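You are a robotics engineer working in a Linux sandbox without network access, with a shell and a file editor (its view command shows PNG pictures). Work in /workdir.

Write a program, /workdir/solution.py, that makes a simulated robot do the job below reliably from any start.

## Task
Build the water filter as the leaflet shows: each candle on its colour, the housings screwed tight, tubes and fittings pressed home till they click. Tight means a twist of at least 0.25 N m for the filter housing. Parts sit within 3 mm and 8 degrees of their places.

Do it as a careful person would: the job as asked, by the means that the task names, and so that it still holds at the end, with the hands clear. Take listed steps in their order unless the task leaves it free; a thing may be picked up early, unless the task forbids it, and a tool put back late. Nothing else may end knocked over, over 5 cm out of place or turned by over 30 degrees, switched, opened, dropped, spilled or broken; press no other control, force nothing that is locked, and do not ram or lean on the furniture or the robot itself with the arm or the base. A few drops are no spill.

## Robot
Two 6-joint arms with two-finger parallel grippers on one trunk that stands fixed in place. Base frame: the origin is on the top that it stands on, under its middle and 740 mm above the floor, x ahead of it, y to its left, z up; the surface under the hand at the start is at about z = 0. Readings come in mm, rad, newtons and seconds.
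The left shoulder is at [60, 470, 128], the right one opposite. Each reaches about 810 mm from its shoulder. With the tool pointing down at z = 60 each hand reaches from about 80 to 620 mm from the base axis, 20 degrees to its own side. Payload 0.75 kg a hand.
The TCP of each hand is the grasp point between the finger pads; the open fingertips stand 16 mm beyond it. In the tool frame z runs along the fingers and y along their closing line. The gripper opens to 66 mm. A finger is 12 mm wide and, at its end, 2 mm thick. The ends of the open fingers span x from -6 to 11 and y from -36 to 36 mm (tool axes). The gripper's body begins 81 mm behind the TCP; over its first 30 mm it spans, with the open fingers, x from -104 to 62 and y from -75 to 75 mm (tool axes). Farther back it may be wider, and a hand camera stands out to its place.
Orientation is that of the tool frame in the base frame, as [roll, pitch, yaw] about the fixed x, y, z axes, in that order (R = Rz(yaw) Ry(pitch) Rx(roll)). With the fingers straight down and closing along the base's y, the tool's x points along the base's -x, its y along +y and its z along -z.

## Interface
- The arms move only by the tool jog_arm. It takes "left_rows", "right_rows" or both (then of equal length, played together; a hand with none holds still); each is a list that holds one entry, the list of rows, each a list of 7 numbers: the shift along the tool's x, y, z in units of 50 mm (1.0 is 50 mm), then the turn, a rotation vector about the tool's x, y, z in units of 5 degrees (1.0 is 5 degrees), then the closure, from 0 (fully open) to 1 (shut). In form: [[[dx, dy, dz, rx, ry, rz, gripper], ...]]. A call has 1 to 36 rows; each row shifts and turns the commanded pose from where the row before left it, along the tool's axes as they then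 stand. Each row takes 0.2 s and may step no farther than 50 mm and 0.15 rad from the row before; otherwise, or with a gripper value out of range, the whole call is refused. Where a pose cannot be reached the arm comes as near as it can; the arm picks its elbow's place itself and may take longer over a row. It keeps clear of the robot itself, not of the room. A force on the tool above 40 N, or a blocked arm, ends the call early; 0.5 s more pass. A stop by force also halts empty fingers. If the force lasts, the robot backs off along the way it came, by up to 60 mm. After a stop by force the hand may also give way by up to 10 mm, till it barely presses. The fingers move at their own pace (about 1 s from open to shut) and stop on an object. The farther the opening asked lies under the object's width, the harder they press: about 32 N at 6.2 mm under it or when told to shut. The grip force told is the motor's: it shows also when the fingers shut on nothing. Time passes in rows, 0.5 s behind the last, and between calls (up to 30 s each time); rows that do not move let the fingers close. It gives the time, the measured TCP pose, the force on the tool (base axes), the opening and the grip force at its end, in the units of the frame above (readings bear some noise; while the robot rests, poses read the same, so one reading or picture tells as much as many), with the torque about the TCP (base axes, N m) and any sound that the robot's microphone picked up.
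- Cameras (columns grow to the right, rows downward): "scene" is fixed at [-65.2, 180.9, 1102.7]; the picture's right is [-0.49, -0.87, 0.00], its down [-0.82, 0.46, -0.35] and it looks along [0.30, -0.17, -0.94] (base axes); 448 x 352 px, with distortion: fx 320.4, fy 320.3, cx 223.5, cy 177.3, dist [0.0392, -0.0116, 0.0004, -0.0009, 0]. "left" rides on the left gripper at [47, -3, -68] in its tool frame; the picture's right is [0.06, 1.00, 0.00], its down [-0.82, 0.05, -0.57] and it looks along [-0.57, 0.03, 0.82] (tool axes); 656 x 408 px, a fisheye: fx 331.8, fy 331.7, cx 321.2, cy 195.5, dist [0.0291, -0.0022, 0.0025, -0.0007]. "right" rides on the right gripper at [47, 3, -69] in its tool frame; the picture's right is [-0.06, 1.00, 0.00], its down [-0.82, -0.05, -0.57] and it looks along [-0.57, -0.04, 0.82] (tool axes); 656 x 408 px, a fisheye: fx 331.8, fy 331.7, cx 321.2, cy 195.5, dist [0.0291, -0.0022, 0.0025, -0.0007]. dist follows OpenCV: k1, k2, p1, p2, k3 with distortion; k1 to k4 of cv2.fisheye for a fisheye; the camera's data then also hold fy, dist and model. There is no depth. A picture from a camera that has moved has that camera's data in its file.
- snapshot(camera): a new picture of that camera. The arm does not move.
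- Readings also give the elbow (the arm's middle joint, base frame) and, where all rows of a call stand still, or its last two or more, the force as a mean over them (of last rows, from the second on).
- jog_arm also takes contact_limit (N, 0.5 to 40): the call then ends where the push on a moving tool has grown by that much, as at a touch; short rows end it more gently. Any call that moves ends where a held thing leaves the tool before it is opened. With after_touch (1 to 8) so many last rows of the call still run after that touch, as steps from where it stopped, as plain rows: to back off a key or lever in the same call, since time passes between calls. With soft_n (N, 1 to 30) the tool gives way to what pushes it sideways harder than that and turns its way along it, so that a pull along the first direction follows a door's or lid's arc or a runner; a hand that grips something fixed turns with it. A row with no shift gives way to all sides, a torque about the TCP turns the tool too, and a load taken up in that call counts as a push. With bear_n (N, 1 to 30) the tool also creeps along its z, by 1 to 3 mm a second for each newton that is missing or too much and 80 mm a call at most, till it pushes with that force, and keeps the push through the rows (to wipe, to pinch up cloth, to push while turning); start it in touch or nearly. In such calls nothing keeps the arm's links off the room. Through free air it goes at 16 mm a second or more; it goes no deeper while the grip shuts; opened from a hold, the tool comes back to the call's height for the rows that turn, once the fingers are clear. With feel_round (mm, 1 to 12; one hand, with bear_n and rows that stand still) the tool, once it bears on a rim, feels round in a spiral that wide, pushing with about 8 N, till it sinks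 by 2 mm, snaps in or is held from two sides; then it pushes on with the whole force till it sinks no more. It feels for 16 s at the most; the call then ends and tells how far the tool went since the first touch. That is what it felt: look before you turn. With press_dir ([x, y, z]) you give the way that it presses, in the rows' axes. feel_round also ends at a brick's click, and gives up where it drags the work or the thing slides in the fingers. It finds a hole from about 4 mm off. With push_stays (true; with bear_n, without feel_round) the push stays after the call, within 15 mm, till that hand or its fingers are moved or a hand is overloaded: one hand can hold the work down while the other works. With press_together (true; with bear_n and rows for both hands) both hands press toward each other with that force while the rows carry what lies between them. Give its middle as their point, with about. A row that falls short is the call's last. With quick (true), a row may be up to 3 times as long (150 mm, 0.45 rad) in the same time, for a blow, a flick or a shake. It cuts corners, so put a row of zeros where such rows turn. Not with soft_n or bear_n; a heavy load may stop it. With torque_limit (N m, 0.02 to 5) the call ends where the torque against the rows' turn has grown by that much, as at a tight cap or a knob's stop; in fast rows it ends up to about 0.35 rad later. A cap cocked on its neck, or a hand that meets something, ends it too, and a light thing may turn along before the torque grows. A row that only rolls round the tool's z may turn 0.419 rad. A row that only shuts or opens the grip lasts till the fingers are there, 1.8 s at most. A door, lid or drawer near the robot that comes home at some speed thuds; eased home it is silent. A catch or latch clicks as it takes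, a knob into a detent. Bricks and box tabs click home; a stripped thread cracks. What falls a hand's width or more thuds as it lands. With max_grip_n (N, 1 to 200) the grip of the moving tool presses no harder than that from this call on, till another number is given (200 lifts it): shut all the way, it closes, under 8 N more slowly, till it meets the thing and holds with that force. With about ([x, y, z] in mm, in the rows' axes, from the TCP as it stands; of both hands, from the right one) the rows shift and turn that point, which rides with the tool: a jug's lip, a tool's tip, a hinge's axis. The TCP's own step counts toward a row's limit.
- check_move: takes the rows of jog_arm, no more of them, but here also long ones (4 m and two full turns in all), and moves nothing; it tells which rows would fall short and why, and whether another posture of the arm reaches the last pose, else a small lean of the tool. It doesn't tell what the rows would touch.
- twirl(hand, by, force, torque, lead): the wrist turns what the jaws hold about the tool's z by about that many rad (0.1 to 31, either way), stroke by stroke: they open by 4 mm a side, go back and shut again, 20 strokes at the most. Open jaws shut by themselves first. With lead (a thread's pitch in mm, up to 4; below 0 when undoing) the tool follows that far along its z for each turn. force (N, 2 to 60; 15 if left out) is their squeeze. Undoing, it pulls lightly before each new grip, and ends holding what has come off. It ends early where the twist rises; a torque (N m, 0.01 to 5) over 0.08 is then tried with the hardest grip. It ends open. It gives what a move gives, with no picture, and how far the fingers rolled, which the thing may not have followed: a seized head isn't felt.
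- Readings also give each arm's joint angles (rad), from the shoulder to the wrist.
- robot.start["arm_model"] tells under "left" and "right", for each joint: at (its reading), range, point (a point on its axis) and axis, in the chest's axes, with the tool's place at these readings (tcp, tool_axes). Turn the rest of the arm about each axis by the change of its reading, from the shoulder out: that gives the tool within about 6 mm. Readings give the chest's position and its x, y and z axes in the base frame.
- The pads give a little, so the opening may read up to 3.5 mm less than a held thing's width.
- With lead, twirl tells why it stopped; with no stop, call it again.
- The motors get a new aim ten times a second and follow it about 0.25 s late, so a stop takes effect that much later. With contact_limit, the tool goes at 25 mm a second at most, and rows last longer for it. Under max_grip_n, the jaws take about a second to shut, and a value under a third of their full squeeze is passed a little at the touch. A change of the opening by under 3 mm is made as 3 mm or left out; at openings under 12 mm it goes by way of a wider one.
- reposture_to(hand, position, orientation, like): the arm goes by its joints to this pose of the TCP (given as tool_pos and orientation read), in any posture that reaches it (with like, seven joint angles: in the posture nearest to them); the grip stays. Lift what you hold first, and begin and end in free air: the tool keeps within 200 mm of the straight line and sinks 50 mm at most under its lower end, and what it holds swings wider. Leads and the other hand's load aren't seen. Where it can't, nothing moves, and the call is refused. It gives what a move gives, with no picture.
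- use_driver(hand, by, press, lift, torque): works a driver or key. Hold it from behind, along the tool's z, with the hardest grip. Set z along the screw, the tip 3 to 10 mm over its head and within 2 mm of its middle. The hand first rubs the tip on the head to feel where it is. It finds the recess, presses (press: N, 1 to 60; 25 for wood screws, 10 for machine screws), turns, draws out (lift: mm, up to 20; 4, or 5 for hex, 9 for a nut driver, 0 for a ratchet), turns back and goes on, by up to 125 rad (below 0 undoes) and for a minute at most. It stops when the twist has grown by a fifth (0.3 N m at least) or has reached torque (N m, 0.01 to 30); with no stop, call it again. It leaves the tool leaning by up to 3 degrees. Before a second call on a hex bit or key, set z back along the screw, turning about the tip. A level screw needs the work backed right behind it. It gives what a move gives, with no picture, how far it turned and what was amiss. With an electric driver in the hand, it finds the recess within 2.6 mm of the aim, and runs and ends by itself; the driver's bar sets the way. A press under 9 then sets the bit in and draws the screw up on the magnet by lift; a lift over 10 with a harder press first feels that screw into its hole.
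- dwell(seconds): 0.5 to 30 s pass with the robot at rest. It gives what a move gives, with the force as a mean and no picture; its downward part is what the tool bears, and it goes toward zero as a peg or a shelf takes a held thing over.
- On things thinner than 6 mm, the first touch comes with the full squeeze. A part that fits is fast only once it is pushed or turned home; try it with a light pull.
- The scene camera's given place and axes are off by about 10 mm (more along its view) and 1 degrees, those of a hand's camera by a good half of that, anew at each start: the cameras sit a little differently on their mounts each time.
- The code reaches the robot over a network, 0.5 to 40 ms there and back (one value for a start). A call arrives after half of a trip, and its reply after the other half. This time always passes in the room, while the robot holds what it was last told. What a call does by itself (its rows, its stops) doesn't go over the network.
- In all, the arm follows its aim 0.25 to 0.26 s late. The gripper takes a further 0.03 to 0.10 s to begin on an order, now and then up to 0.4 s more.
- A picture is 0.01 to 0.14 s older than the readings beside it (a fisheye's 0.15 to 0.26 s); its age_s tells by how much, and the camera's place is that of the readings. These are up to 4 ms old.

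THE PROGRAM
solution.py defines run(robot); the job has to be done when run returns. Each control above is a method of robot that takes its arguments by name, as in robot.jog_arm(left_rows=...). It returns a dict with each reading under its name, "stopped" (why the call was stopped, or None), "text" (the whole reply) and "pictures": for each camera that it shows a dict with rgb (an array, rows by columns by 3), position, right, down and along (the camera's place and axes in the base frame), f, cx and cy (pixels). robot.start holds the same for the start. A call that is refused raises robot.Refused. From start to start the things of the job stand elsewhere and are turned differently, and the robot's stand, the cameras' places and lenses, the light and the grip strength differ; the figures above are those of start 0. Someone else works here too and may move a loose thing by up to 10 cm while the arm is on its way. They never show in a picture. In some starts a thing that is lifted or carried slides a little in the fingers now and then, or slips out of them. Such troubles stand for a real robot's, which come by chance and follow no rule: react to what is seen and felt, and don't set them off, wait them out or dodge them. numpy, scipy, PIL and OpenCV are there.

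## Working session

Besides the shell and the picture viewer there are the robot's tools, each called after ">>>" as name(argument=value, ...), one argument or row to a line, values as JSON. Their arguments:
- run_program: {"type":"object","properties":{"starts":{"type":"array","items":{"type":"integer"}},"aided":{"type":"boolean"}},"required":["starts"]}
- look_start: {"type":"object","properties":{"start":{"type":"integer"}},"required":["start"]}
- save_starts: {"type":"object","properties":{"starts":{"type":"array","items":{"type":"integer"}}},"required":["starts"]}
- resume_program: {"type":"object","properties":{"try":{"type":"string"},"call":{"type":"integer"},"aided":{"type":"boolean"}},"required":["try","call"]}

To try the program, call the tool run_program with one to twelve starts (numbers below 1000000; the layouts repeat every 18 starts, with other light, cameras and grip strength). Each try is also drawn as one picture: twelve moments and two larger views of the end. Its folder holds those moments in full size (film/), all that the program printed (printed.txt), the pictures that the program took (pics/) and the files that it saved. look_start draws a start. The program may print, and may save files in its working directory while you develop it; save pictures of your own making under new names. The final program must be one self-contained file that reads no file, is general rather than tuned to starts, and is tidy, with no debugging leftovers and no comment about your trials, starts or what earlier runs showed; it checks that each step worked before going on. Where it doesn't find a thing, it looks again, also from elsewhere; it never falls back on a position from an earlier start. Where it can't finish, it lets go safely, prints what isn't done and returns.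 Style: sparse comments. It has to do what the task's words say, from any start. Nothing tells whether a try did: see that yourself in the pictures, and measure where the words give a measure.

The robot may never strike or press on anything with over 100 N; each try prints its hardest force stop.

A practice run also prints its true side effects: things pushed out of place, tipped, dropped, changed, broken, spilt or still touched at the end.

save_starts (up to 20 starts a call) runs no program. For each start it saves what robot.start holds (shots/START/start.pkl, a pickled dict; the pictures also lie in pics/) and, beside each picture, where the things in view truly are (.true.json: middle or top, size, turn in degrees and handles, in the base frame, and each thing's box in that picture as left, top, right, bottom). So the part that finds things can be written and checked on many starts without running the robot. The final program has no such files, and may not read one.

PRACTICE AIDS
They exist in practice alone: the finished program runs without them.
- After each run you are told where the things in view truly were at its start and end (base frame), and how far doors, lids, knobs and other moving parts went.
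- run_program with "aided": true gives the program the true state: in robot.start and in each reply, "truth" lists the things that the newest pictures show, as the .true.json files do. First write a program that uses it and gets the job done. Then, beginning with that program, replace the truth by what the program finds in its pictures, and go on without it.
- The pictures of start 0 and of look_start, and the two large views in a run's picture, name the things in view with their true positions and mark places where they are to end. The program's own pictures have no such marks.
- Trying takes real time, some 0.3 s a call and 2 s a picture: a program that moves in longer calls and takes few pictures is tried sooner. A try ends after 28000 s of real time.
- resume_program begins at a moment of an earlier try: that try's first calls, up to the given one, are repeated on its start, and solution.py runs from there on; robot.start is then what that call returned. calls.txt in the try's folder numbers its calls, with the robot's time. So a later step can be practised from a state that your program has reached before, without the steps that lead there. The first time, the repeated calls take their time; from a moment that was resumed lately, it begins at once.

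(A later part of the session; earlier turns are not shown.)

```bash
cd /workdir && sed -n 400,900p src/f_job.py
```

```text
        if found.hits > max(.3 * found.tried, 80):
            room.move_head(found.T)
        room.head_lost = False

    def hover(self, arm, place, height, aside=(0, 0)):
        """Holds the part over its place; returns that place as seen from there."""
        part = self.loads[arm]
        self.check_hold(arm)
        arm.reach(self.room.head @ shift(*aside, height) @ place @ inv(part.hold), stride=10)
        picture = arm.look()
        clear, T = self.see_hold(arm, picture), shift(z=SOCKETS[part.sort].free) @ self.room.head @ place @ inv(part.hold)
        spare = self.room.spare(T, hand_points(arm.width), self.room.posts(part))
        log(' spare', round(spare, 1))
        if part.name in FALLEN and not (clear and spare > -6 and arm.joints_for(T) is not None):
            part.lost = True
            raise Trouble('the %s sits badly in the fingers' % part.name)
        return self.see_head(picture, part) @ place

    def height(self, arm, seat):
        return (inv(seat) @ arm.tool @ self.loads[arm].hold)[2, 3]

    def is_in(self, arm, part, seat, height):
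        """Whether the held part has clicked, or else looks to be in its socket below some height."""
        if 'snap' in arm.heard:
            return True
        self.see_hold(arm, arm.look())
        off = inv(seat) @ part.T
        log(' seen', dg(off), nt(self, part, seat))
        return off[2, 3] < height and np.hypot(*off[:2, 3]) < 6.5 and tilt_of(off) < 12

    def sink(self, arm, part, seat):
        """Lowers the held part onto its socket, and feels for the opening if it lands on the rim."""
        socket = SOCKETS[part.sort]
        entry, inside = socket.entry, socket.entry - socket.sure
        for level in (entry - 3.5, max(entry - 8, 3)):
            arm.move(seat @ shift(z=level) @ inv(part.hold), stride=3)
            log(' in', dg(inv(seat) @ arm.tool @ part.hold), arm.force)
            if not inside < self.height(arm, seat) < level + 1.5:
                break
        for force in (9, 12) if part.sort == 'bung' else ():
            if self.height(arm, seat) > inside:
                arm.bear(-force * UP, part.hold[:3, 3])
                log(' borne', dg(inv(seat) @ arm.tool @ part.hold), arm.force)
        if self.height(arm, seat) > inside and part.sort != 'bung':
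            arm.push(5, bear_n=5, feel_round=4, press_dir=[float(v) for v in -arm.tool[2, :3]])
            log(' felt', dg(inv(seat) @ arm.tool @ part.hold), arm.force)

    def enter(self, arm, part):
        """Brings the held part into its socket."""
        socket = SOCKETS[part.sort]
        self.carry(arm)
        for nudge in [np.eye(4)] * 2 + around(1.5, 3):
            seat = self.hover(arm, part.place, socket.entry + 8, socket.aside)
            if any(socket.aside):
                arm.reach(seat @ shift(z=socket.entry + 8) @ inv(part.hold), stride=8)
            arm.settle(seat @ nudge @ shift(z=socket.entry + 2.5) @ inv(part.hold), part.hold[:3, 3], .7, 1.2)
            log(' over', self.robot.n, dg(inv(seat) @ arm.tool @ part.hold), nt(self, part, seat))
            arm.heard = ''
            self.sink(arm, part, seat @ nudge)
            if self.is_in(arm, part, seat, socket.entry - socket.sure + .5):
                return seat
            arm.move(shift(z=socket.entry + 8 - self.height(arm, seat)) @ arm.tool, stride=5)
        raise Trouble('the %s does not go in' % part.name)

    def press(self, arm, part, seat):
        """Presses the held part straight down, ever harder, till it clicks or is home."""
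        clicks = SOCKETS[part.sort].clicks
        while self.height(arm, seat) > 4:
            before = self.height(arm, seat)
            arm.move(seat @ shift(z=max(before - 7, 1.5)) @ inv(part.hold), stride=3.5)
            log(' down', dg(inv(seat) @ arm.tool @ part.hold), arm.force)
            if self.height(arm, seat) > before - 2.5:
                break
        for force in (12, 16, 20, 24, 28, 31, 34, 36):
            arm.bear(-force * UP, part.hold[:3, 3])
            height = self.height(arm, seat)
            log(' press', force, dg(inv(seat) @ arm.tool @ part.hold), arm.force, arm.heard, nt(self, part, seat))
            home = 'snap' in arm.heard and force >= 20 if clicks else force >= 24 and height < .8
            if home or height < (-9 if part.sort == 'spout' else -3.5):
                break
        arm.bear(-2 * UP, part.hold[:3, 3])
        if clicks and not self.is_in(arm, part, seat, 8):
            raise Trouble('the %s has missed its socket' % part.name)

    def hook(self, arm, part):
        """Hooks the ring's far side over its boss and draws it snug, so that it falls home when let go."""
        grip = unit(apply(inv(part.hold), [3.75, 0, 13]) * [1, 1, 0])
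        dip = pose(p=26 * grip) @ pose(rot(np.radians(8) * np.cross(grip, UP))) @ pose(p=-26 * grip)
        travel(self.room, arm, shift(z=44) @ self.room.head @ part.place @ dip @ inv(part.hold), part)
        seat = self.hover(arm, part.place @ dip, 32) @ inv(dip)
        level = DISC + 2.2 - part.place[2, 3] - apply(inv(part.hold), [(-1.2, 0, 15), (8.7, 0, 15)])[:, 2].min()
        for slack, height, within in ((3, 7, 1.), (3, 0, 1.5), (-1, 0, .6)):
            arm.settle(seat @ pose(p=(level + height) * UP - slack * grip) @ dip @ inv(part.hold), part.hold[:3, 3], within, 1., 5)
            log(' hook', self.robot.n, dg(inv(seat) @ arm.tool @ part.hold), grip, arm.force)
        self.check_hold(arm)

    def cover(self, arm, part):
        """Lowers a housing over its candle onto the thread."""
        travel(self.room, arm, shift(z=112) @ self.room.head @ part.place @ inv(part.hold), part)
        seat = self.hover(arm, part.place, 106, SOCKETS['housing'].aside)
        arm.reach(seat @ shift(z=104) @ inv(part.hold), stride=15)
        arm.settle(seat @ shift(z=97) @ inv(part.hold), part.hold[:3, 3], 1.5, 3)
        arm.reach(*(seat @ shift(z=height) @ inv(part.hold) for height in (75, 45)), stride=8)
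        seat = self.hover(arm, part.place, 20)
        arm.settle(seat @ shift(z=13.7) @ inv(part.hold), part.hold[:3, 3], .6, 2)
        log(' over', self.robot.n, dg(inv(seat) @ arm.tool @ part.hold), arm.force)
        arm.move(seat @ shift(z=5.7) @ inv(part.hold), stride=3, wait=1)
        log(' in', dg(inv(seat) @ arm.tool @ part.hold), arm.force)
        if (inv(seat) @ arm.tool @ part.hold)[2, 3] > 12.7:
            raise Trouble('the housing does not get down to its thread')
        return seat

    def screw(self, arm, seat):
        """Turns a housing down stroke by stroke: briskly at first, slowly near the end of its thread."""
        heading = heading_to(arm, seat[:3, 3])
        turned, stroke, brisk = 0., 2.4, 2 * np.pi * TURNS - .9
        arm.reach(hand_at(apply(seat, [0, 0, 90]), np.degrees(np.arctan2(-arm.tool[0, 1], arm.tool[1, 1]))))
        while turned < 2 * np.pi * (TURNS + 1):
            start = hand_at(apply(seat, [0, 0, 82.7 + PITCH * max(TURNS - turned / 2 / np.pi, 0)]), heading + np.degrees(stroke / 2))
            arm.reach(start)
            arm.settle(start, (0, 0, 0), 1, 3, 3)
            if abs(arm.grip(0, max_grip_n=200) - HOLDS['housing'].width) > 4:
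                raise Trouble('the housing is not in the fingers')
            first, stopped = arm.q[5], None
            quick = np.clip(brisk - turned, 0, stroke)
            for angle, step in ((quick, .3), (stroke - quick, .035)):
                n = int(np.ceil(angle / step))
                if n and not stopped:
                    row = [0., 0., float(PITCH * angle / n / 2 / np.pi / 50), 0., 0., float(np.degrees(angle / n) / 5), 1.]
                    stopped = arm.jog([row] * n, torque_limit=.2)['stopped']
            turned += arm.q[5] - first
            log(' turn', self.robot.n, round(np.degrees(turned)), dg(inv(start) @ arm.tool), arm.force, arm.torque, nt(self, 'housing', seat))
            if stopped:
                for _ in range(12):
                    arm.jog([[0., 0., 0., 0., 0., .15, 1.]] + arm.still(3))
                    log('   tight', dg(inv(start) @ arm.tool), arm.torque, nt(self, 'housing', seat))
                    if arm.torque[2] > TIGHT:
                        arm.grip(OPEN)
                        return
            arm.grip(OPEN)
        self.reseat(arm, seat, heading)
        raise Trouble('the housing does not come tight')

    def reseat(self, arm, seat, heading):
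        """A housing that spins freely has missed its thread: lifts it a little and sets it down again."""
        T = hand_at(apply(seat, [0, 0, 80]), heading)
        arm.reach(T)
        arm.settle(T, (0, 0, 0), 1, 2, 4)
        arm.grip(0)
        arm.move(shift(z=15) @ T, stride=3)
        arm.settle(shift(z=15) @ T, (0, 0, 80), .7, 6, 4)
        arm.move(shift(z=6) @ T, stride=2, wait=1)
        log(' reseated', dg(inv(T) @ arm.tool), arm.force, nt(self, 'housing', seat))
        arm.grip(OPEN)

    def let_go(self, arm):
        part = self.loads[arm]
        part.T, part.hold, self.loads[arm] = arm.tool @ part.hold, None, None
        arm.grip(min(max(arm.width, part.width) + 12, OPEN))

    def inspect(self, arm, part, leeway=0.):
        """Draws back and tells whether a part is home: by its click, or else by how it looks."""
        room, socket = self.room, SOCKETS[part.sort]
        arm.back_off(80 if part.sort == 'spout' else 40)
        part.T = room.head @ part.place
        if socket.clicks and 'snap' in arm.heard:
            log(' AFTER snap', self.robot.n, nt(self, part, part.T))
            return True
        if part.sort == 'ring':
            arm.move(pose(p=(part.T - arm.tool)[:3, 3] * [1, 1, 0]) @ arm.tool)
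        arm.grip(OPEN)
        picture = arm.look()
        head = self.see_head(picture, part)
        screens = room.screens(part) + (list(posts_at(head, HEAD_POSTS)) if part.sort == 'ring' else [])
        nudges = [shift(z=6), shift(z=12), *around(4)]
        found = refine(picture.behind(screens), part.kind.model, head @ part.place, spread(3, 4), nudges=nudges, enough=.5)
        off = inv(head @ part.place) @ found.T
        log(' AFTER', part.sort, self.robot.n, dg(off), found.hits, found.tried, nt(self, part, found.T), arm.heard)
        if part.sort == 'housing':
            room.move_head(head)
        part.T = room.head @ part.place @ off
        there = found.hits > .35 * found.tried and np.hypot(*off[:2, 3]) < 4
        part.fitted = there or part.sort == 'housing'
        part.lost = not part.fitted and part.name in FALLEN
        height, tilt = {'ring': (1.7, 4), 'bung': (1., 6)}.get(part.sort, (2., 6))
        return there and off[2, 3] < height + leeway and tilt_of(off) < tilt and not socket.clicks

    def poise(self, arm, part, poses):
        """Brings the shut fingers over the best of some poses; returns that pose as seen from there."""
        posts, hand = self.room.posts(part), hand_points(0)
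        T = min(poses, key=lambda T: (tilt_of(T @ DOWN) / 5) ** 2 + cost(self.room, arm, [T, shift(z=25) @ T], hand, posts))
        arm.closure = .5
        travel(self.room, arm, shift(z=25) @ T)
        T = inv(self.room.head) @ T
        T = self.see_head(arm.look(), part) @ T
        arm.grip(0, max_grip_n=200)
        return T

    def tamp(self, arm, part):
        """Presses a part that stands too high home with the fingertips."""
        socket, seat = SOCKETS[part.sort], self.room.head @ part.place
        top = apply(seat, socket.top)
        T = self.poise(arm, part, [hand_at(top, yaw_of(seat) + yaw, lean) @ shift(-3.75, 0, -15)
                                   for yaw in HOLDS[part.sort].yaws for lean in (0, 10, 20)])
        arm.settle(pose(p=apply(part.T, socket.top) - top + 4 * UP) @ T, within=.7)
        arm.move(T, stride=3)
        foot = apply(inv(T), seat[:3, 3])
        for force in (10, 17, 24, 30, 34, 36) if socket.clicks else (10, 17, 24, 30):
            if 'snap' not in arm.heard and arm.tool[2, 3] > T[2, 3] - 4:
                arm.bear(force * unit(seat[:3, 3] - top), foot)
                log(' tamp', force, dg(inv(T) @ arm.tool), arm.force, arm.heard, nt(self, part, seat))
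        arm.bear(-2 * UP, foot)

    def nudge(self, arm, part):
        """Strokes the high side of a ring that hangs askew outward and down over its boss."""
        out, middle = -unit(part.T[:3, 2] * [1, 1, 0]), (self.room.head @ part.place)[:3, 3] * [1, 1, 0]
        heading = np.degrees(np.arctan2(out[1], out[0]))
        T = self.poise(arm, part, [hand_at(middle + 22.5 * out + 55 * UP, heading + back + yaw) @ shift(edge, 0, -15)
                                   for back, edge in ((0, -8.7), (180, 1.2)) for yaw in (0, 25, -25)])
        arm.settle(T, within=.7, height=1.5)
        sunk = 8.5
        for outward in (1, 2.7, 3.5):
            arm.move(pose(p=outward * out - max(min(sunk + 1.5, 11.5), sunk) * UP) @ T, stride=3)
            sunk = T[2, 3] - arm.tool[2, 3]
            log(' nudge', dg(inv(T) @ arm.tool), arm.force, nt(self, part, T))
        if sunk > 9.3:
            arm.bear(0 * UP, [3.75, 0, 15])
            arm.settle(pose(p=2.8 * out - 7.5 * UP) @ T, within=.7, height=1.5, tries=4)
            arm.move(pose(p=3.8 * out - 17 * UP) @ T, stride=3)
            log(' nudge', dg(inv(T) @ arm.tool), arm.force, nt(self, part, T))

    def fetch(self, arm, part, place):
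        """Gets a part into the hand, fit to go to its place; tells whether that needs no further step."""
        if part.lost:
            if part.hold is not None:
                self.lay_down(arm, part)
            self.find_fallen(arm, part, place)
            return False
        if part.sort == 'spout':
            self.present_spout(part, place)
        elif not part.fallen:
            self.find(arm, part)
        part.lost = part.fallen or len(part.tried) > 1 and part.name in FALLEN
        way = direct = self.plan(arm, part, seats(part, place))
        if part.fallen and direct.effort > 60 + 50 * part.relays:
            relay = self.plan(arm, part, self.rests(arm, part), True)
            log(' relay?', direct.effort, relay.effort)
            way = relay if relay.effort < direct.effort + 10 else direct
        self.take(arm, part, way)
        part.lost = way is not direct
        return way is direct

    def attempt(self, arm, part, place):
        """One step toward fitting a part, from wherever it is now; tells whether it is home."""
        part.fitted &= part.sort != 'spout'
        if part.fitted and part.sort != 'housing':
            (self.nudge if part.sort == 'ring' else self.tamp)(arm, part)
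            home = self.inspect(arm, part, .9 * (part.sort != 'ring'))
            part.fitted &= home or not SOCKETS[part.sort].clicks
            return home
        if (part.lost or part.hold is None and not part.fitted) and not self.fetch(arm, part, place):
            return False
        seat = self.room.head @ place
        if part.sort == 'ring':
            self.hook(arm, part)
        elif part.sort != 'housing':
            seat = self.enter(arm, part)
            if not faces_right(part, inv(place) @ part.place):
                self.let_go(arm)
                part.lost = True
                self.recover(arm)
                return False
            self.press(arm, part, seat)
        elif not part.fitted:
            seat = self.cover(arm, part)
        else:
            arm.closure = 0.
            travel(self.room, arm, hand_at(apply(seat, [0, 0, 135]), heading_to(arm, seat[:3, 3])))
        if not part.fitted:
            self.let_go(arm)
            part.fitted, part.fallen, part.model = True, False, None
        if part.sort == 'housing':
            self.screw(arm, seat)
        return self.inspect(arm, part)

    def recover(self, arm):
        """Gets the hand out of the work after a mishap."""
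        part = self.loads[arm]
        if part:
            arm.jog(arm.still(3))
            part.mishaps += 1
            part.lost |= part.name in FALLEN and part.mishaps > 1
            if not self.holds(arm):
                part.T, part.hold, self.loads[arm] = arm.tool @ part.hold, None, None
                part.lost |= part.name in FALLEN and np.linalg.norm((part.T - part.source)[:3, 3]) > 8
        if not self.loads[arm] and arm.tool[2, 3] < 150:
            arm.grip(min(arm.width + 10, OPEN))
            arm.back_off(30)
        if arm.tool[2, 3] < 215:
            arm.move(raised(arm, arm.tool, min(arm.tool[2, 3] + 110, 225)), stride=15)

    def put_back(self, arm):
        """Returns a held part to where it was taken from, or else lays it on the table."""
        part = self.loads[arm]
        if not part:
            return
        home, draw = part.source @ inv(part.hold), HOLDS[part.sort].draw
        way = route(self.room, arm, shift(z=draw + 15) @ home, part)
        if part.name in FALLEN and (part.fallen or way is None or arm.joints_for(home) is None):
            return self.lay_down(arm, part)
        follow(arm, way)
        arm.settle(shift(z=draw) @ home, part.hold[:3, 3])
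        arm.move(home, stride=4, contact_limit=25)
        self.let_go(arm)
        self.recover(arm)

    def persist(self, step, failure, tries=5):
        """Repeats a step till it tells that it has worked."""
        for _ in range(tries):
            try:
                if self.room.head_lost:
                    self.find_head_again(self.busy)
                if step():
                    return
            except (Trouble, self.robot.Refused):
                log(' TROUBLE', self.robot.n, sys.exc_info()[1])
                with suppress(Trouble):
                    self.recover(self.busy)
        raise Trouble(failure)

    def choose_arm(self, part, place):
        arms = [self.left, self.right] if part.sort in IN_TRAY else [self.right]
        arms = [arm for arm in arms if self.loads[arm] is (None if part.hold is None else part)]
        if len(arms) > 1 and part.T is not None:
            arms.sort(key=lambda arm: arm is not self.busy if part.fitted else np.linalg.norm(part.T[:3, 3] - arm.points[1]))
            if not (part.fitted or part.lost):
                arms.sort(key=lambda arm: self.plan(arm, part, seats(part, place)).effort)
        self.use(arms[0])
        return arms[0]

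    def install(self, name, place):
        parts = [part for part in self.room.parts if part.name == name and not part.done]
        if name != 'bung':
            parts.sort(key=lambda part: np.inf if part.T is None else np.linalg.norm(part.T[:3, 3] - self.right.points[1]))
        part, self.right.heard, self.left.heard = parts[0], '', ''
        log('=====', part.name, self.robot.n, self.robot.t)
        self.persist(lambda: self.attempt(self.choose_arm(part, place), part, place), 'the %s could not be fitted' % name, 20)
        part.done = True

    def clear_way(self, name, place):
        if name == 'bung' and place[1, 3] > 0:
            self.persist(self.free_bungs, 'the bungs cannot be reached')
        if name == 'elbow':
            self.persist(self.fetch_spout, 'the spout cannot be taken')

    def free_bungs(self):
        """Slides the strip of bungs out of the corner beside the plinth; it is slid back with the last of them."""
        arm, parts = self.right, self.room.parts
        bungs = [part for part in parts if part.name == 'bung']
        places = seats(bungs[0], shift(z=SOCKETS['bung'].level))
        log('===== slide', self.robot.n)
        self.use(arm)
        for bung in bungs:
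            if bung.T is None:
                self.find(arm, bung)
        bungs.sort(key=lambda bung: bung.T[0, 3])
        parts[:] = bungs + [part for part in parts if part not in bungs]
        self.find(arm, bungs[1])
        stands, way, efforts = [bung.T for bung in bungs], unit((bungs[2].T - bungs[0].T)[:3, 3] * [1, 1, 0]), {}
        for distance in range(0, 121, 20):
            for bung, T in zip(bungs, stands):
                bung.T = pose(p=distance * way) @ T
            efforts[distance] = self.plan(arm, bungs[0], places).effort + distance / 8 + 8 * (distance > 0)
            if efforts[distance] < 20 + distance / 8:
                break
        for bung, T in zip(bungs, stands):
            bung.T = T
        slide = pose(p=min(efforts, key=efforts.get) * way)
        log(' efforts', efforts)
        if slide[:3, 3].any():
            bungs[2].slide = slide
            self.grasp(arm, bungs[2], self.plan(arm, bungs[2], places))
            self.let_go(arm)
            bungs[2].slide = inv(slide)
            for bung in bungs[:2]:
                bung.T = slide @ bung.T
        return True

    def fetch_spout(self):
        """The spout stands in the way of the elbow, so it is taken up before its turn."""
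        spout, place = self.room.parts[-1], dict(STEPS)['spout']
        log('===== fetch spout', self.robot.n)
        if spout.hold is None:
            self.fetch(self.right, spout, place)
        self.use(self.left)
        return True

    def present_spout(self, spout, place):
        """The left hand turns the spout in its tray, so that the right hand can take it the way round that it needs."""
        left, right = self.left, self.right
        self.use(right if spout.moved and spout.T[1, 3] < 0 else left)
        if spout.moved:
            self.see_spout(self.busy, spout)
        else:
            self.find(left, next(part for part in self.room.parts if part.name == 'elbow'))
        stand, toward, efforts = spout.T, unit((right.points[1] - spout.T[:3, 3]) * [1, 1, 0]), {}

        def turned(T, angle, distance):
            return upright(T[:3, 3] + distance * toward, angle) @ pose(T[:3, :3])

        for angle, distance in product((0, 25, 45, 65), (0, 15, 30)) if stand[1, 3] > 0 else [(0, 0)]:
            spout.T = turned(stand, angle, distance)
            efforts[angle, distance] = self.plan(right, spout, [(0, place)]).effort + angle / 15 + distance / 3 + 3 * (angle + distance > 0)
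        spout.T = stand
        for change in np.array(sorted(efforts, key=efforts.get)):
            log(' turn spout', *change)
            if not change.any():
                break
            way = self.plan(left, spout, [(0, inv(self.room.head) @ turned(stand, *change))])
            if way.hold:
                self.use(left)
                self.grasp(left, spout, way)
                left.reach(*(shift(z=2) @ turned(spout.T, *share * change) @ inv(spout.hold) for share in np.linspace(0, 1, 15)))
                left.reach(shift(z=-2) @ left.tool)
                self.check_hold(left)
                self.let_go(left)
                left.back_off(80)
                self.see_spout(left, spout)
                break
        self.use(right)

    def finish(self):
        """Puts back whatever is still held and takes both hands clear of the work."""
        for arm in sorted(self.loads, key=lambda arm: arm is not self.busy):
            for step in (self.recover, self.put_back, self.park):
                try:
                    step(arm)
                except (Trouble, self.robot.Refused) as trouble:
                    print('While clearing away:', trouble)


def run(robot):
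    job, left_to_do = Job(robot), list(STEPS)
    try:
        job.persist(job.prepare, 'the work place cannot be made out', 3)
        while left_to_do:
            job.clear_way(*left_to_do[0])
            job.install(*left_to_do[0])
            left_to_do.pop(0)
        print('The water filter is built.')
    except (Trouble, robot.Refused) as trouble:
        print('Stopped: %s. Not fitted: %s.' % (trouble, ', '.join(name for name, _ in left_to_do)))
    if job.room.head is not None:
        job.finish()
```

```bash
cd /workdir && cat src/e_room.py
```

```text
# ---------------------------------------------------------------- the work place

def posts_at(T, posts):
    posts = np.array(posts, float)
    feet, tops = apply(T, posts[:, [0, 1, 3]]), apply(T, posts[:, [0, 1, 4]])
    return np.c_[(feet + tops)[:, :2] / 2, posts[:, 2], np.sort([feet[:, 2], tops[:, 2]], 0).T]


class Part:
    def __init__(self, name):
        self.name, self.sort, self.kind = name, name.split()[-1], KINDS[name]
        self.T = self.hold = self.width = self.source = self.place = None
        self.moved = self.lost = self.fallen = self.fitted = self.done = False
        self.slide, self.model, self.tried, self.relays, self.mishaps = np.eye(4), None, [], 0, 0

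    def posts(self, T=None):
        return posts_at(self.T if T is None else T, self.kind.posts)

    def points(self):
        return np.concatenate([circle([x, y, z], r, 8 if r > 10 else 3, None).points for x, y, r, *ends in self.kind.posts for z in ends])

    def middle(self, T):
        return pose(p=apply(T, self.points()).mean(0))

    def lowest(self, T):
        posts = self.posts(T)
        return (posts[:, 3] - posts[:, 2] * np.sin(np.radians(tilt_of(T)))).min()

    def lies(self, T):
        """Notes where the part has come to lie; a round one is given the frame whose y axis is level."""
        if self.sort == 'candle' and tilt_of(T) > 100:
            T = T @ shift(z=75) @ turn('y', 180)
        if self.sort not in FLAT and tilt_of(T) > 8:
            T = upright(T[:3, 3], np.degrees(np.arctan2(T[1, 2], T[0, 2]))) @ turn('y', tilt_of(T))
        self.T, self.lost, self.fallen = T, False, True
        self.model = FALLEN[self.name].model if tilt_of(T) > 20 else None

    def see_turn(self, picture):
        if self.sort == 'gauge' and self.model is None:
            self.T = read_dial(picture, self.T)


def block(xs, ys, zs):
    return np.array(np.meshgrid(*(np.linspace(a, b, int(abs(b - a) / 22) + 2) for a, b in (xs, ys, zs)))).reshape(3, -1).T


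BODY = np.concatenate([block((-20, 20), (-77, 77), (-75, -105)), block((-38, 30), (-17, 17), (-87, -135)),
                       block((45, 62), (-10, 10), (-68, -97)), block((-30, 30), (-30, 30), (-160, -225))[::2],
                       apply(shift(-98, 0, -95) @ turn('y', 27), block((0, 40), (-26, 26), (0, -34)))])


def hand_points(width):
    points = []
    for z in (15, 5, -8, -22, -38, -55, -72):
        back, front = np.interp(z, (-72, -55, 15), (-20, -28, -1.2)), np.interp(z, (-72, -55, -38, 15), (20, 30, 20, 8.7))
        faces = np.interp(z, (-55, 15), (6.5, 0)), np.interp(z, (-55, -38, 15), (28, 25, 2))
        points += [(x, side * (width / 2 + y), z) for x in np.linspace(back, front, 3) for y in faces for side in (-1, 1)]
    return np.r_[points, BODY]


CELL, CLUTTER = 4, 22.
CELLS = np.stack(np.meshgrid(np.arange(-40, 720, CELL), np.arange(-720, 400, CELL), 0., indexing='ij'), -1)[:, :, 0]


class Room:
    """What is known of the things on the table."""

    def __init__(self, arms):
        self.parts = [Part(name) for name, kind in KINDS.items() for _ in range(kind.count)]
        self.fixed = [(0, 0, 55, 0, 100), (0, 0, 28, 0, 600)] + [(*arm.points[0, :2], 60, 0, 150) for arm in arms]
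        self.wall = self.leaflet = self.head = None
        self.rack_yaw = self.tray_yaw = 0.
        self.head_lost = False
        self.ground = np.full(CELLS.shape[:2], PLATE)
        for arm in arms:
            arm.elbow_room = partial(self.elbow_room, arm)

    def standing(self, without):
        return [part for part in self.parts if part.T is not None and part.hold is None and not part.lost and part is not without]

    def posts(self, without=None):
        return np.concatenate([self.fixed, posts_at(self.head, HEAD_POSTS), *(part.posts() for part in self.standing(without))])

    def screens(self, without=None):
        """The fitted parts, as posts that hide what lies behind them."""
        return [post + ([0, 0, -2.5, 0, -11] if part.name == 'housing' else [0, 0, 1, 0, 0])
                for part in self.parts if part.fitted and part.name != 'ring' and part is not without for post in part.posts()]

    def assembly(self, eye):
        """The edges of the head and of the housings that are tight on it."""
        housings = [placed(bowl_model, part.place) for part in self.parts if part.done and part.name == 'housing']
        return head_model(eye) + [edge for model in housings for edge in model(eye)]

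    def move_head(self, T):
        T = upright(T[:3, 3] * [1, 1, 0], yaw_of(T))
        for part in self.parts:
            if part.fitted:
                part.T = T @ inv(self.head) @ part.T
        self.head = T

    def gaps(self, points, posts):
        across = np.hypot(points[:, :1] - posts[:, 0], points[:, 1:2] - posts[:, 1]) - posts[:, 2]
        over = np.maximum(posts[:, 3] - points[:, 2:], points[:, 2:] - posts[:, 4])
        gaps = (np.hypot(across.clip(0), over.clip(0)) + np.maximum(across, over).clip(None, 0)).min(1)
        if self.wall is not None:
            gaps = np.minimum(gaps, 4 - apply(inv(self.wall), points)[:, 0])
        if self.leaflet is not None:
            x, y, z = apply(inv(self.leaflet[0] @ turn('y', 26)), points).T
            gaps = np.minimum(gaps, np.max([-x, np.abs(y) - self.leaflet[1], z - 295], 0))
        return gaps

    def on_plate(self, points, margin=0.):
        x, y, _ = apply(inv(self.head), points).T
        return (np.abs(x + 25.3) < 65 + margin) & (np.abs(y) < 170 + margin)

    def map_ground(self, pictures, colour='wood'):
        """Notes where the table is bare, or shows only this colour."""
        cells, seen, bare = CELLS.reshape(-1, 3), False, False
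        for picture in pictures:
            local = apply(inv(picture.camera), CELLS)
            colours, shown = picture.sample(picture.project(local)), picture.shows(local.reshape(-1, 3)).reshape(self.ground.shape)
            seen, bare = seen | shown, bare | shown & (np.maximum(tint(colours, 'wood'), tint(colours, colour)) > .3)
        bare = cv2.medianBlur(np.uint8(bare), 5) > 0
        self.ground[seen] = np.where(bare, 0, CLUTTER)[seen]
        self.ground.flat[self.on_plate(cells) | (self.gaps(cells, np.array(self.fixed)) < 0)] = PLATE

    def bare_spots(self):
        """Some spots of bare table, each with the room round it."""
        room = CELL * cv2.distanceTransform(np.uint8(self.ground == 0), cv2.DIST_L2, 3)
        room = np.minimum(room, 50 + room / 10) - np.abs(CELLS - np.clip(CELLS, (100, -480, 0), (450, 150, 0))).sum(2)
        for _ in range(7):
            spot = CELLS.reshape(-1, 3)[room.argmax()]
            yield spot, room.max()
            room[np.linalg.norm(CELLS - spot, axis=2) < 80] = -np.inf

    def spare(self, T, hand, posts, low=False):
        """The least room that the hand has at T, less a margin that grows toward the wrist. Low poses go by the mapped ground."""
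        points, ground = apply(T, hand), np.where(hand[:, 2] < -45, 35, -np.inf)
        if low:
            cells = np.clip(np.round((points - CELLS[0, 0])[:, :2] / CELL), 0, np.subtract(self.ground.shape, 1)).astype(int)
            ground = np.where(hand[:, 2] < 0, self.ground[tuple(cells.T)] - 3, -np.inf)
        return (np.minimum(self.gaps(points, posts), points[:, 2] - ground) - np.interp(hand[:, 2], (-90, 15), (8, 1.5))).min()

    def elbow_room(self, arm, q):
        return (self.gaps(arm.bones(q), np.array(self.fixed[:2])) - np.repeat([20, 45], [2, 5])).min()

    def update(self, picture):
        """Takes over the places of the loose parts that a picture shows, and returns these parts."""
        picture, sightings, seen = picture.behind(self.screens()), [], []
        loose = [part for part in self.parts if not (part.fitted or part.fallen) and part.hold is None and part.kind.mark]
        for name, kind in {part.name: part.kind for part in loose}.items():
            for T in candidates(picture, kind):
                found = refine(picture, kind.model, T, spread((8, 8, 2), (.5, .5, 10)), (6, 3, 2), kind.nudges, .8)
                whole = sum(len(edge.points) for edge in kind.model(apply(inv(found.T), picture.camera[:3, 3])))
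                if found.hits > .55 * whole and apart(found.T, picture.camera) < 340:
                    sightings.append((found.hits / whole, name, found.T))
        sightings.sort(key=lambda s: -s[0])
        sightings = [s for k, s in enumerate(sightings)
                     if all(apart(s[2], t[2]) > (44 if s[1] == t[1] == 'tube' else 24) for t in sightings[:k])]
        for limit in (30, 140, np.inf):
            for sighting in list(sightings):
                distances = {part: 150 if part.T is None else apart(part.T, sighting[2]) for part in loose
                             if part.name == sighting[1] and part not in seen}
                part = min(distances, key=distances.get, default=None)
                if part and distances[part] < min(limit, 151):
                    part.T = sighting[2]
                    seen.append(part)
                    sightings = [s for s in sightings if s is not sighting]
        rings = [part.T for part in seen if part.name == 'ring']
        if len(rings) > 1:
            self.rack_yaw = np.degrees(np.arctan2(*(rings[0] - rings[1])[1::-1, 3]))
        for T in rings:
            T[:] = upright(T[:3, 3], self.rack_yaw)
        self.read_tray(picture, seen)
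        return seen

    def confirm(self, picture, part):
        """Whether a part that was let go of is still about where it was left."""
        model = spout_model if part.name == 'spout' else part.kind.model
        nudges = [turn('z', yaw) for yaw in (8, -8, 16, -16, 24, -24)] + around(5)
        found = refine(picture.behind(self.screens(part)), model, part.T, spread((5, 5, 2), (2, 2, 10)), (8, 5, 3, 2), nudges, .6)
        log(' confirm', picture.n, dg(inv(part.T) @ found.T), found.hits, found.tried)
        if found.hits > max(.55 * found.tried, 25):
            part.T = found.T
            return True
        return False

    def blinds(self, part):
        """All that is known to stand about, as posts that may hide a part."""
        others = [other.posts() + [0, 0, 1.5, 0, 0] for other in self.standing(part)]
        return np.concatenate([self.fixed, posts_at(self.head, PLATE_POSTS), *others])

    def may_lie(self, part, spot):
        ours = spot[1] < 230 or part.sort in IN_TRAY + FLAT
        return ours and self.gaps(spot[None], np.array(self.fixed))[0] > -10

    def spout_candidates(self, picture):
        """Poses in which the spout, flat or propped up, covers those thin bright streaks that nothing known explains."""
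        colours, seen, spots = picture.behind(np.add(self.screens(), [0, 0, 7, 0, 0])).plan_view(PLATE, 270)
        spots, eye, middle, guesses = spots.reshape(-1, 3), picture.camera[:3, 3], shift(0, -20, -80), []
        ground = eye + (spots - eye) * eye[2] / (eye[2] - PLATE)
        plain = (self.on_plate(spots, 9) == self.on_plate(spots, -9)) & (self.gaps(ground, np.array(self.fixed)) > 10)
        streaks = (cv2.morphologyEx(colours.min(2), cv2.MORPH_TOPHAT, np.ones((6, 6))) > .1) & (colours.min(2) > .33)
        streaks = (cv2.dilate(np.float32(streaks), np.ones((3, 3))) - .45) * (seen & plain.reshape(seen.shape))
        for level, yaw, face in product((6, 28, 50), range(0, 360, 4), (90, -90)):
            T, shape, scale = turn('z', yaw) @ turn('y', face), np.zeros((121, 121)), np.clip((eye[2] - level) / (eye[2] - PLATE), .8, 2)
            shape[tuple(np.round(apply(T @ middle, SPOUT)[:, 1::-1] / 2 / scale + 60).astype(int).T)] = 1
            score = cv2.filter2D(streaks, -1, shape / shape.sum(), borderType=cv2.BORDER_CONSTANT)
            guesses.append((score.max(), pose(p=eye + scale * (spots[score.argmax()] - eye)) @ T))
        self.best = max(guesses, key=lambda g: g[0])  #dev
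        poses = [T for score, T in sorted(guesses, key=lambda guess: -guess[0])[:40] if score > .3]
        poses = [T for k, T in enumerate(poses) if all(np.abs(apply((T - U) @ middle, SPOUT)).max() > 25 for U in poses[:k])]
        return [T @ turn('y', tilt) @ turn('z', roll) @ middle for T in poses[:3] for tilt, roll in ((0, 0), *product((15, -15), repeat=2))]

    def sight_fallen(self, picture, part):
        """The likely poses of a fallen part in a picture, the best one first."""
        fallen, picture = FALLEN[part.name], picture.behind(self.blinds(part))
        guesses = self.spout_candidates(picture) if part.sort == 'spout' else [
            T for kind in (part.kind, *fallen.backs) for T in candidates(picture, kind)[:2]]
        guesses = [T for T in [part.T, *guesses] if T is not None and self.may_lie(part, T[:3, 3])]
        blobs = sorted((blob for blob in picture.blobs(fallen.colour, 60, PLATE) if len(blob) < 15000), key=len, reverse=True)
        for tilt in fallen.tilts:
            height = -part.lowest(turn('y', tilt) @ shift(z=-fallen.middle))
            spots = [(picture.on_level(blob.mean(0), ground + height), ground) for blob in blobs for ground in (0, PLATE)]
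            spots = [spot for spot, ground in spots if self.on_plate(spot, ground - 10) == (ground > 0) and self.may_lie(part, spot)]
            guesses += fallen_candidates(picture, fallen, tilt, [spot for spot in spots if apart(pose(p=spot), picture.camera) < 300][:6])
        fits = [refine(picture, fallen.model, T, spread(10, 12), (8, 5, 3, 2)) for T in guesses]
        others = [other.middle(other.T) for other in self.standing(part) if other.name == part.name]
        fits = [found for found in fits if merit(found) > 12 and all(apart(part.middle(found.T), other) > 16 for other in others)]
        return sorted(fits, key=merit, reverse=True)

    def at_rest(self, part, T):
        """The pose nearest to T in which a part lies still on the table or on the head."""
        axis, rests = (T[:3, 0], (0, 180)) if part.sort in FLAT else (T[:3, 2], FALLEN[part.name].rests)
        middle, change = part.middle(T), min(np.radians(rests) - np.arccos(axis[2].clip(-1, 1)), key=abs)
        T = middle @ pose(rot(change * unit(np.cross(UP, axis)))) @ inv(middle) @ T
        return shift(z=PLATE * self.on_plate(middle[:3, 3]) - part.lowest(T)) @ T

    def pin_down(self, pictures, part):
        """The pose of a fallen part that agrees best with several pictures; one in which it lies still counts for more."""
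        model, guesses, probes, fits = FALLEN[part.name].model, [], [(0, 0, 0), (0, 0, 25), (0, 25 * (part.sort in FLAT), 0)], []
        for found in sorted((found for picture in pictures for found in self.sight_fallen(picture, part)), key=merit, reverse=True):
            if all(np.abs(apply(found.T, probes) - apply(T, probes)).max() > 6 for T in guesses):
                guesses.append(found.T)
        pictures = [picture.behind(self.blinds(part)) for picture in pictures]

        def fitted(T, sigma):
            local = inv(part.middle(T)) @ T
            views = [(picture, picture.camera, placed(model, local)) for picture in pictures]
            T = fit(views, part.middle(T), sigma, (14, 8, 5, 4)).T
            return Fit(T @ local, *np.sum([fit([view], T, spread(1, .01), (5, 3, 2))[1:] for view in views], 0))

        for T in guesses[:20]:
            free = fitted(T, spread(10, 15))
            still = fitted(self.at_rest(part, free.T), spread((8, 8, .3), (.05, .05, 15)))
            fits += [(merit(free) + 6 * min(part.lowest(free.T) + 2, 0), free), (merit(still) + .2 * still.hits, still)]
        return max(fits, key=lambda scored: scored[0])[1]

    def read_tray(self, picture, seen):
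        """The gauge and the elbow tell how their tray is turned, and where in it the spout stands."""
        gauge, elbow, spout = (next(part for part in self.parts if part.name == name) for name in ('gauge', 'elbow', 'spout'))
        if gauge in seen and elbow in seen and abs(apart(gauge.T, elbow.T) - 60.4) < 6:
            self.tray_yaw = np.degrees(np.arctan2(*(elbow.T - gauge.T)[1::-1, 3])) + 53.4
        elif elbow in seen and abs(yaw_of(turn('z', -self.tray_yaw) @ elbow.T)) > 7:
            self.tray_yaw = yaw_of(elbow.T)
        if gauge in seen:
            gauge.see_turn(picture)
        for part, offset in ((elbow, (51, -.8)), (gauge, (87, -49.3))):
            if part in seen and not spout.moved:
                spout.T = upright(part.T[:3, 3] * [1, 1, 0], self.tray_yaw) @ shift(*offset) @ spout.kind.rest


def apart(A, B):
    return np.linalg.norm(A[:2, 3] - B[:2, 3])


def strain(arm, T):
    """How awkward a pose is for an arm."""
    stretch = np.linalg.norm(T[:3, 3] - 200 * T[:3, 2] - arm.points[1])
    q = arm.joints_for(T) if stretch < 600 else None
    if q is None or arm.elbow_room(q) < 0 or q[4] < .4:
        return np.inf
    wrist, *sides = np.linalg.norm((apply(T, [(0, 0, -200), (0, 57, -49), (0, 0, -49), (0, -57, -49)]) - arm.points[1])[:, :2], axis=1)
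    excess = np.maximum([(stretch - 500) / 30, (170 - wrist) / 30, (150 - min(sides)) / 7, (.7 - abs(q[4])) / .1], 0)
    return np.sum(excess ** 2) + (q[5] / 1.2) ** 2 + q[3] ** 2


def cost(room, arm, poses, hand, posts, bound=np.inf, low=False):
    total = 0.
    for T in poses:
        spare = room.spare(T, hand, posts, low)
        total += ((max(14 - spare, 0) / 6) ** 2 + 30 * max(-spare, 0)) / len(poses)
    for T in poses:
        total += strain(arm, T) / len(poses) if total < bound else 0
    if total < bound and T[2, 3] < 160 and strain(arm, raised(arm, T, 160)) == np.inf:
        total += 50
    return total


def raised(arm, T, level):
    """T brought up to a level, and toward the shoulder or nearer to upright if it has to be."""
    T = shift(z=max(level - T[2, 3], 0)) @ T
    inward = unit((arm.points[1] - T[:3, 3] + 200 * T[:3, 2]) * [1, 1, 0])
    for _ in range(20):
        if np.linalg.norm(T[:3, 3] - 200 * T[:3, 2] - arm.points[1]) > 599.9:
            T = pose(p=5 * inward) @ T
    leaning = (pose(rot(share * np.cross(T[:3, 2], -UP)) @ T[:3, :3], T[:3, 3]) for share in (0, .2, .4, .7, 1))
    return next((U for U in leaning if arm.joints_for(U) is not None), T)


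def straight(arm, first, last):
    """Joint goals that carry the tool along a straight line; None if it cannot go there."""
    A, B = arm.true_pose(first), arm.true_pose(last)
    steps = int(np.abs(last - first).max() / .12 + apart(A, B) / 50) + 2
    way = [arm.joints_for(pose(arm.true_pose(q)[:3, :3], p))
           for q, p in zip(np.linspace(first, last, steps), np.linspace(A[:3, 3], B[:3, 3], steps))]
    return None if any(q is None for q in way) or np.abs(np.diff(way, axis=0)).max() > .4 else way


def crossings(arm, start, goal):
    """Ways from above one pose to above another: the direct ones from low to high, then those round by the middle of the table."""
    for detour, level in [*product([None], range(60, 361, 30)), *product((60, 120), (180, 240, 300))]:
        corners = [raised(arm, start, level), raised(arm, goal, level)]
        if detour:
            corners[1:1] = [raised(arm, pose(p=detour * unit(([330, -200, 0] - T[:3, 3]) * [2, 1, 0])) @ T, level) for T in corners]
        if apart(corners[0], start) > 12:
            corners[:0] = [raised(arm, start, height) for height in np.linspace(start[2, 3], level, 4)[1:-1]]
        corners = [arm.joints_for(T) for T in corners]
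        if any(q is None for q in corners):
            continue
        legs = list(zip(corners, corners[1:]))
        yield [q for a, b in legs for q in np.linspace(a, b, int(np.abs((b - a) * [2.5, 2, 2, 1, 1, 1]).max() / .12) + 2)]
        lines = [straight(arm, a, b) for a, b in legs]
        if all(lines):
            yield sum(lines, [])


def leg(arm, first, last):
    """The joints on the way from one joint goal to the next."""
    A, B = arm.chain(first)[0], arm.chain(last)[0]
    way = [(A @ from_vec(share * to_vec(inv(A) @ B)), first + share * (last - first)) for share in (.2, .4, .6, .8)]
    return [q for q in (arm.solve(*step) for step in way) if q is not None]


def route(room, arm, goal, part=None):
    """Joint goals up, over and down to a pose, on the first way that is clear for the hand and what it holds; and the stride for it."""
    last, best = None if goal is None else arm.joints_for(goal), (-12, None)
    if last is None:
        return None
    posts, hand, start = room.posts(part), hand_points(max(arm.width, OPEN * (1 - arm.closure))), arm.tool
    load = apply(part.hold, part.points()) if part else hand[:12]
    floor = 45 if all(other.fitted for other in room.parts if other.name == 'housing') else 100
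    ends, cramped = [min(room.spare(T, hand, posts), 0) for T in (start, goal)], min(arm.elbow_room(arm.q) + 3, 0)

    def spare(T):
        away = min(apart(T, start), apart(T, goal), 40)
        wanted = min(10, *(end + .1 * np.linalg.norm(T[:3, 3] - E[:3, 3]) * (away > 5) for end, E in zip(ends, (start, goal))))
        below = min(room.gaps(apply(T, load), posts).min(), apply(T, load)[:, 2].min() - floor) - .4 * away if away > 5 else np.inf
        return min(room.spare(T, hand, posts) - wanted, below)

    for over in crossings(arm, start, goal):
        least = np.inf
        for q in over:
            least = min(least, spare(arm.true_pose(q))) if least > best[0] else least
        if least > best[0] + 1:
            legs = leg(arm, arm.q, over[0]) + leg(arm, over[-1], last)
            least = min(least, *(spare(arm.true_pose(q)) for q in legs), *(2 * (arm.elbow_room(q) - cramped) for q in over + legs))
        if least > best[0] + 1:
            best = least, ([*over[:-1:2], over[-1], last], 45. if least > -1 else 12.)
        if best[0] > -1:
            break
    if best[0] < -1: log(' tight way', best[0], noway(room, arm, goal, part))  #dev
    return best[1]


def follow(arm, way):
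    if way is None:
        raise Trouble('there is no clear way for the %s arm' % arm.side)
    goals, stride = way
    if arm.drive([q for q, before in zip(goals, [arm.q] + goals) if np.abs(q - before).max() > 1e-4] or goals[-1:], stride, wait=1):
        raise Trouble('the %s arm was stopped on its way' % arm.side)


def travel(room, arm, goal, part=None):
    follow(arm, route(room, arm, goal, part))


def vantage(room, arm, spot, height=275, best_lean=0, unlike=(), sought=None):
    """A good pose from which to look down on a spot, well apart from where some pictures were taken."""
    hand, posts, best = hand_points(OPEN), room.posts(), (np.inf, None)
    target, screens = circle([*spot[:2], 8 + PLATE * room.on_plate([*spot[:2], 0])], 12, 6, None).points, room.blinds(sought)
    for lean in (0, 15, 30, -15):
        for yaw in range(-180, 180, 20):
            T = hand_at([*spot[:2], 0], yaw, lean)
            sight = T[:3, :3] @ [-.33, 0, 1]
            T[:3, 3] += sight * height / sight[2] - T[:3, :3] @ arm.mount[:3, 3]
            score = ((lean - best_lean) / 15) ** 2 + sum((max(200 - apart(T @ arm.mount, p.camera), 0) / 50) ** 2 for p in unlike)
            score += 20 * np.mean(~in_sight((T @ arm.mount)[:3, 3], target, screens)) if sought else 0
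            score += cost(room, arm, [T], hand, posts, best[0] - score)
            if score < best[0]:
                best = score, T
    return best[1] if best[0] < 70 else None
```

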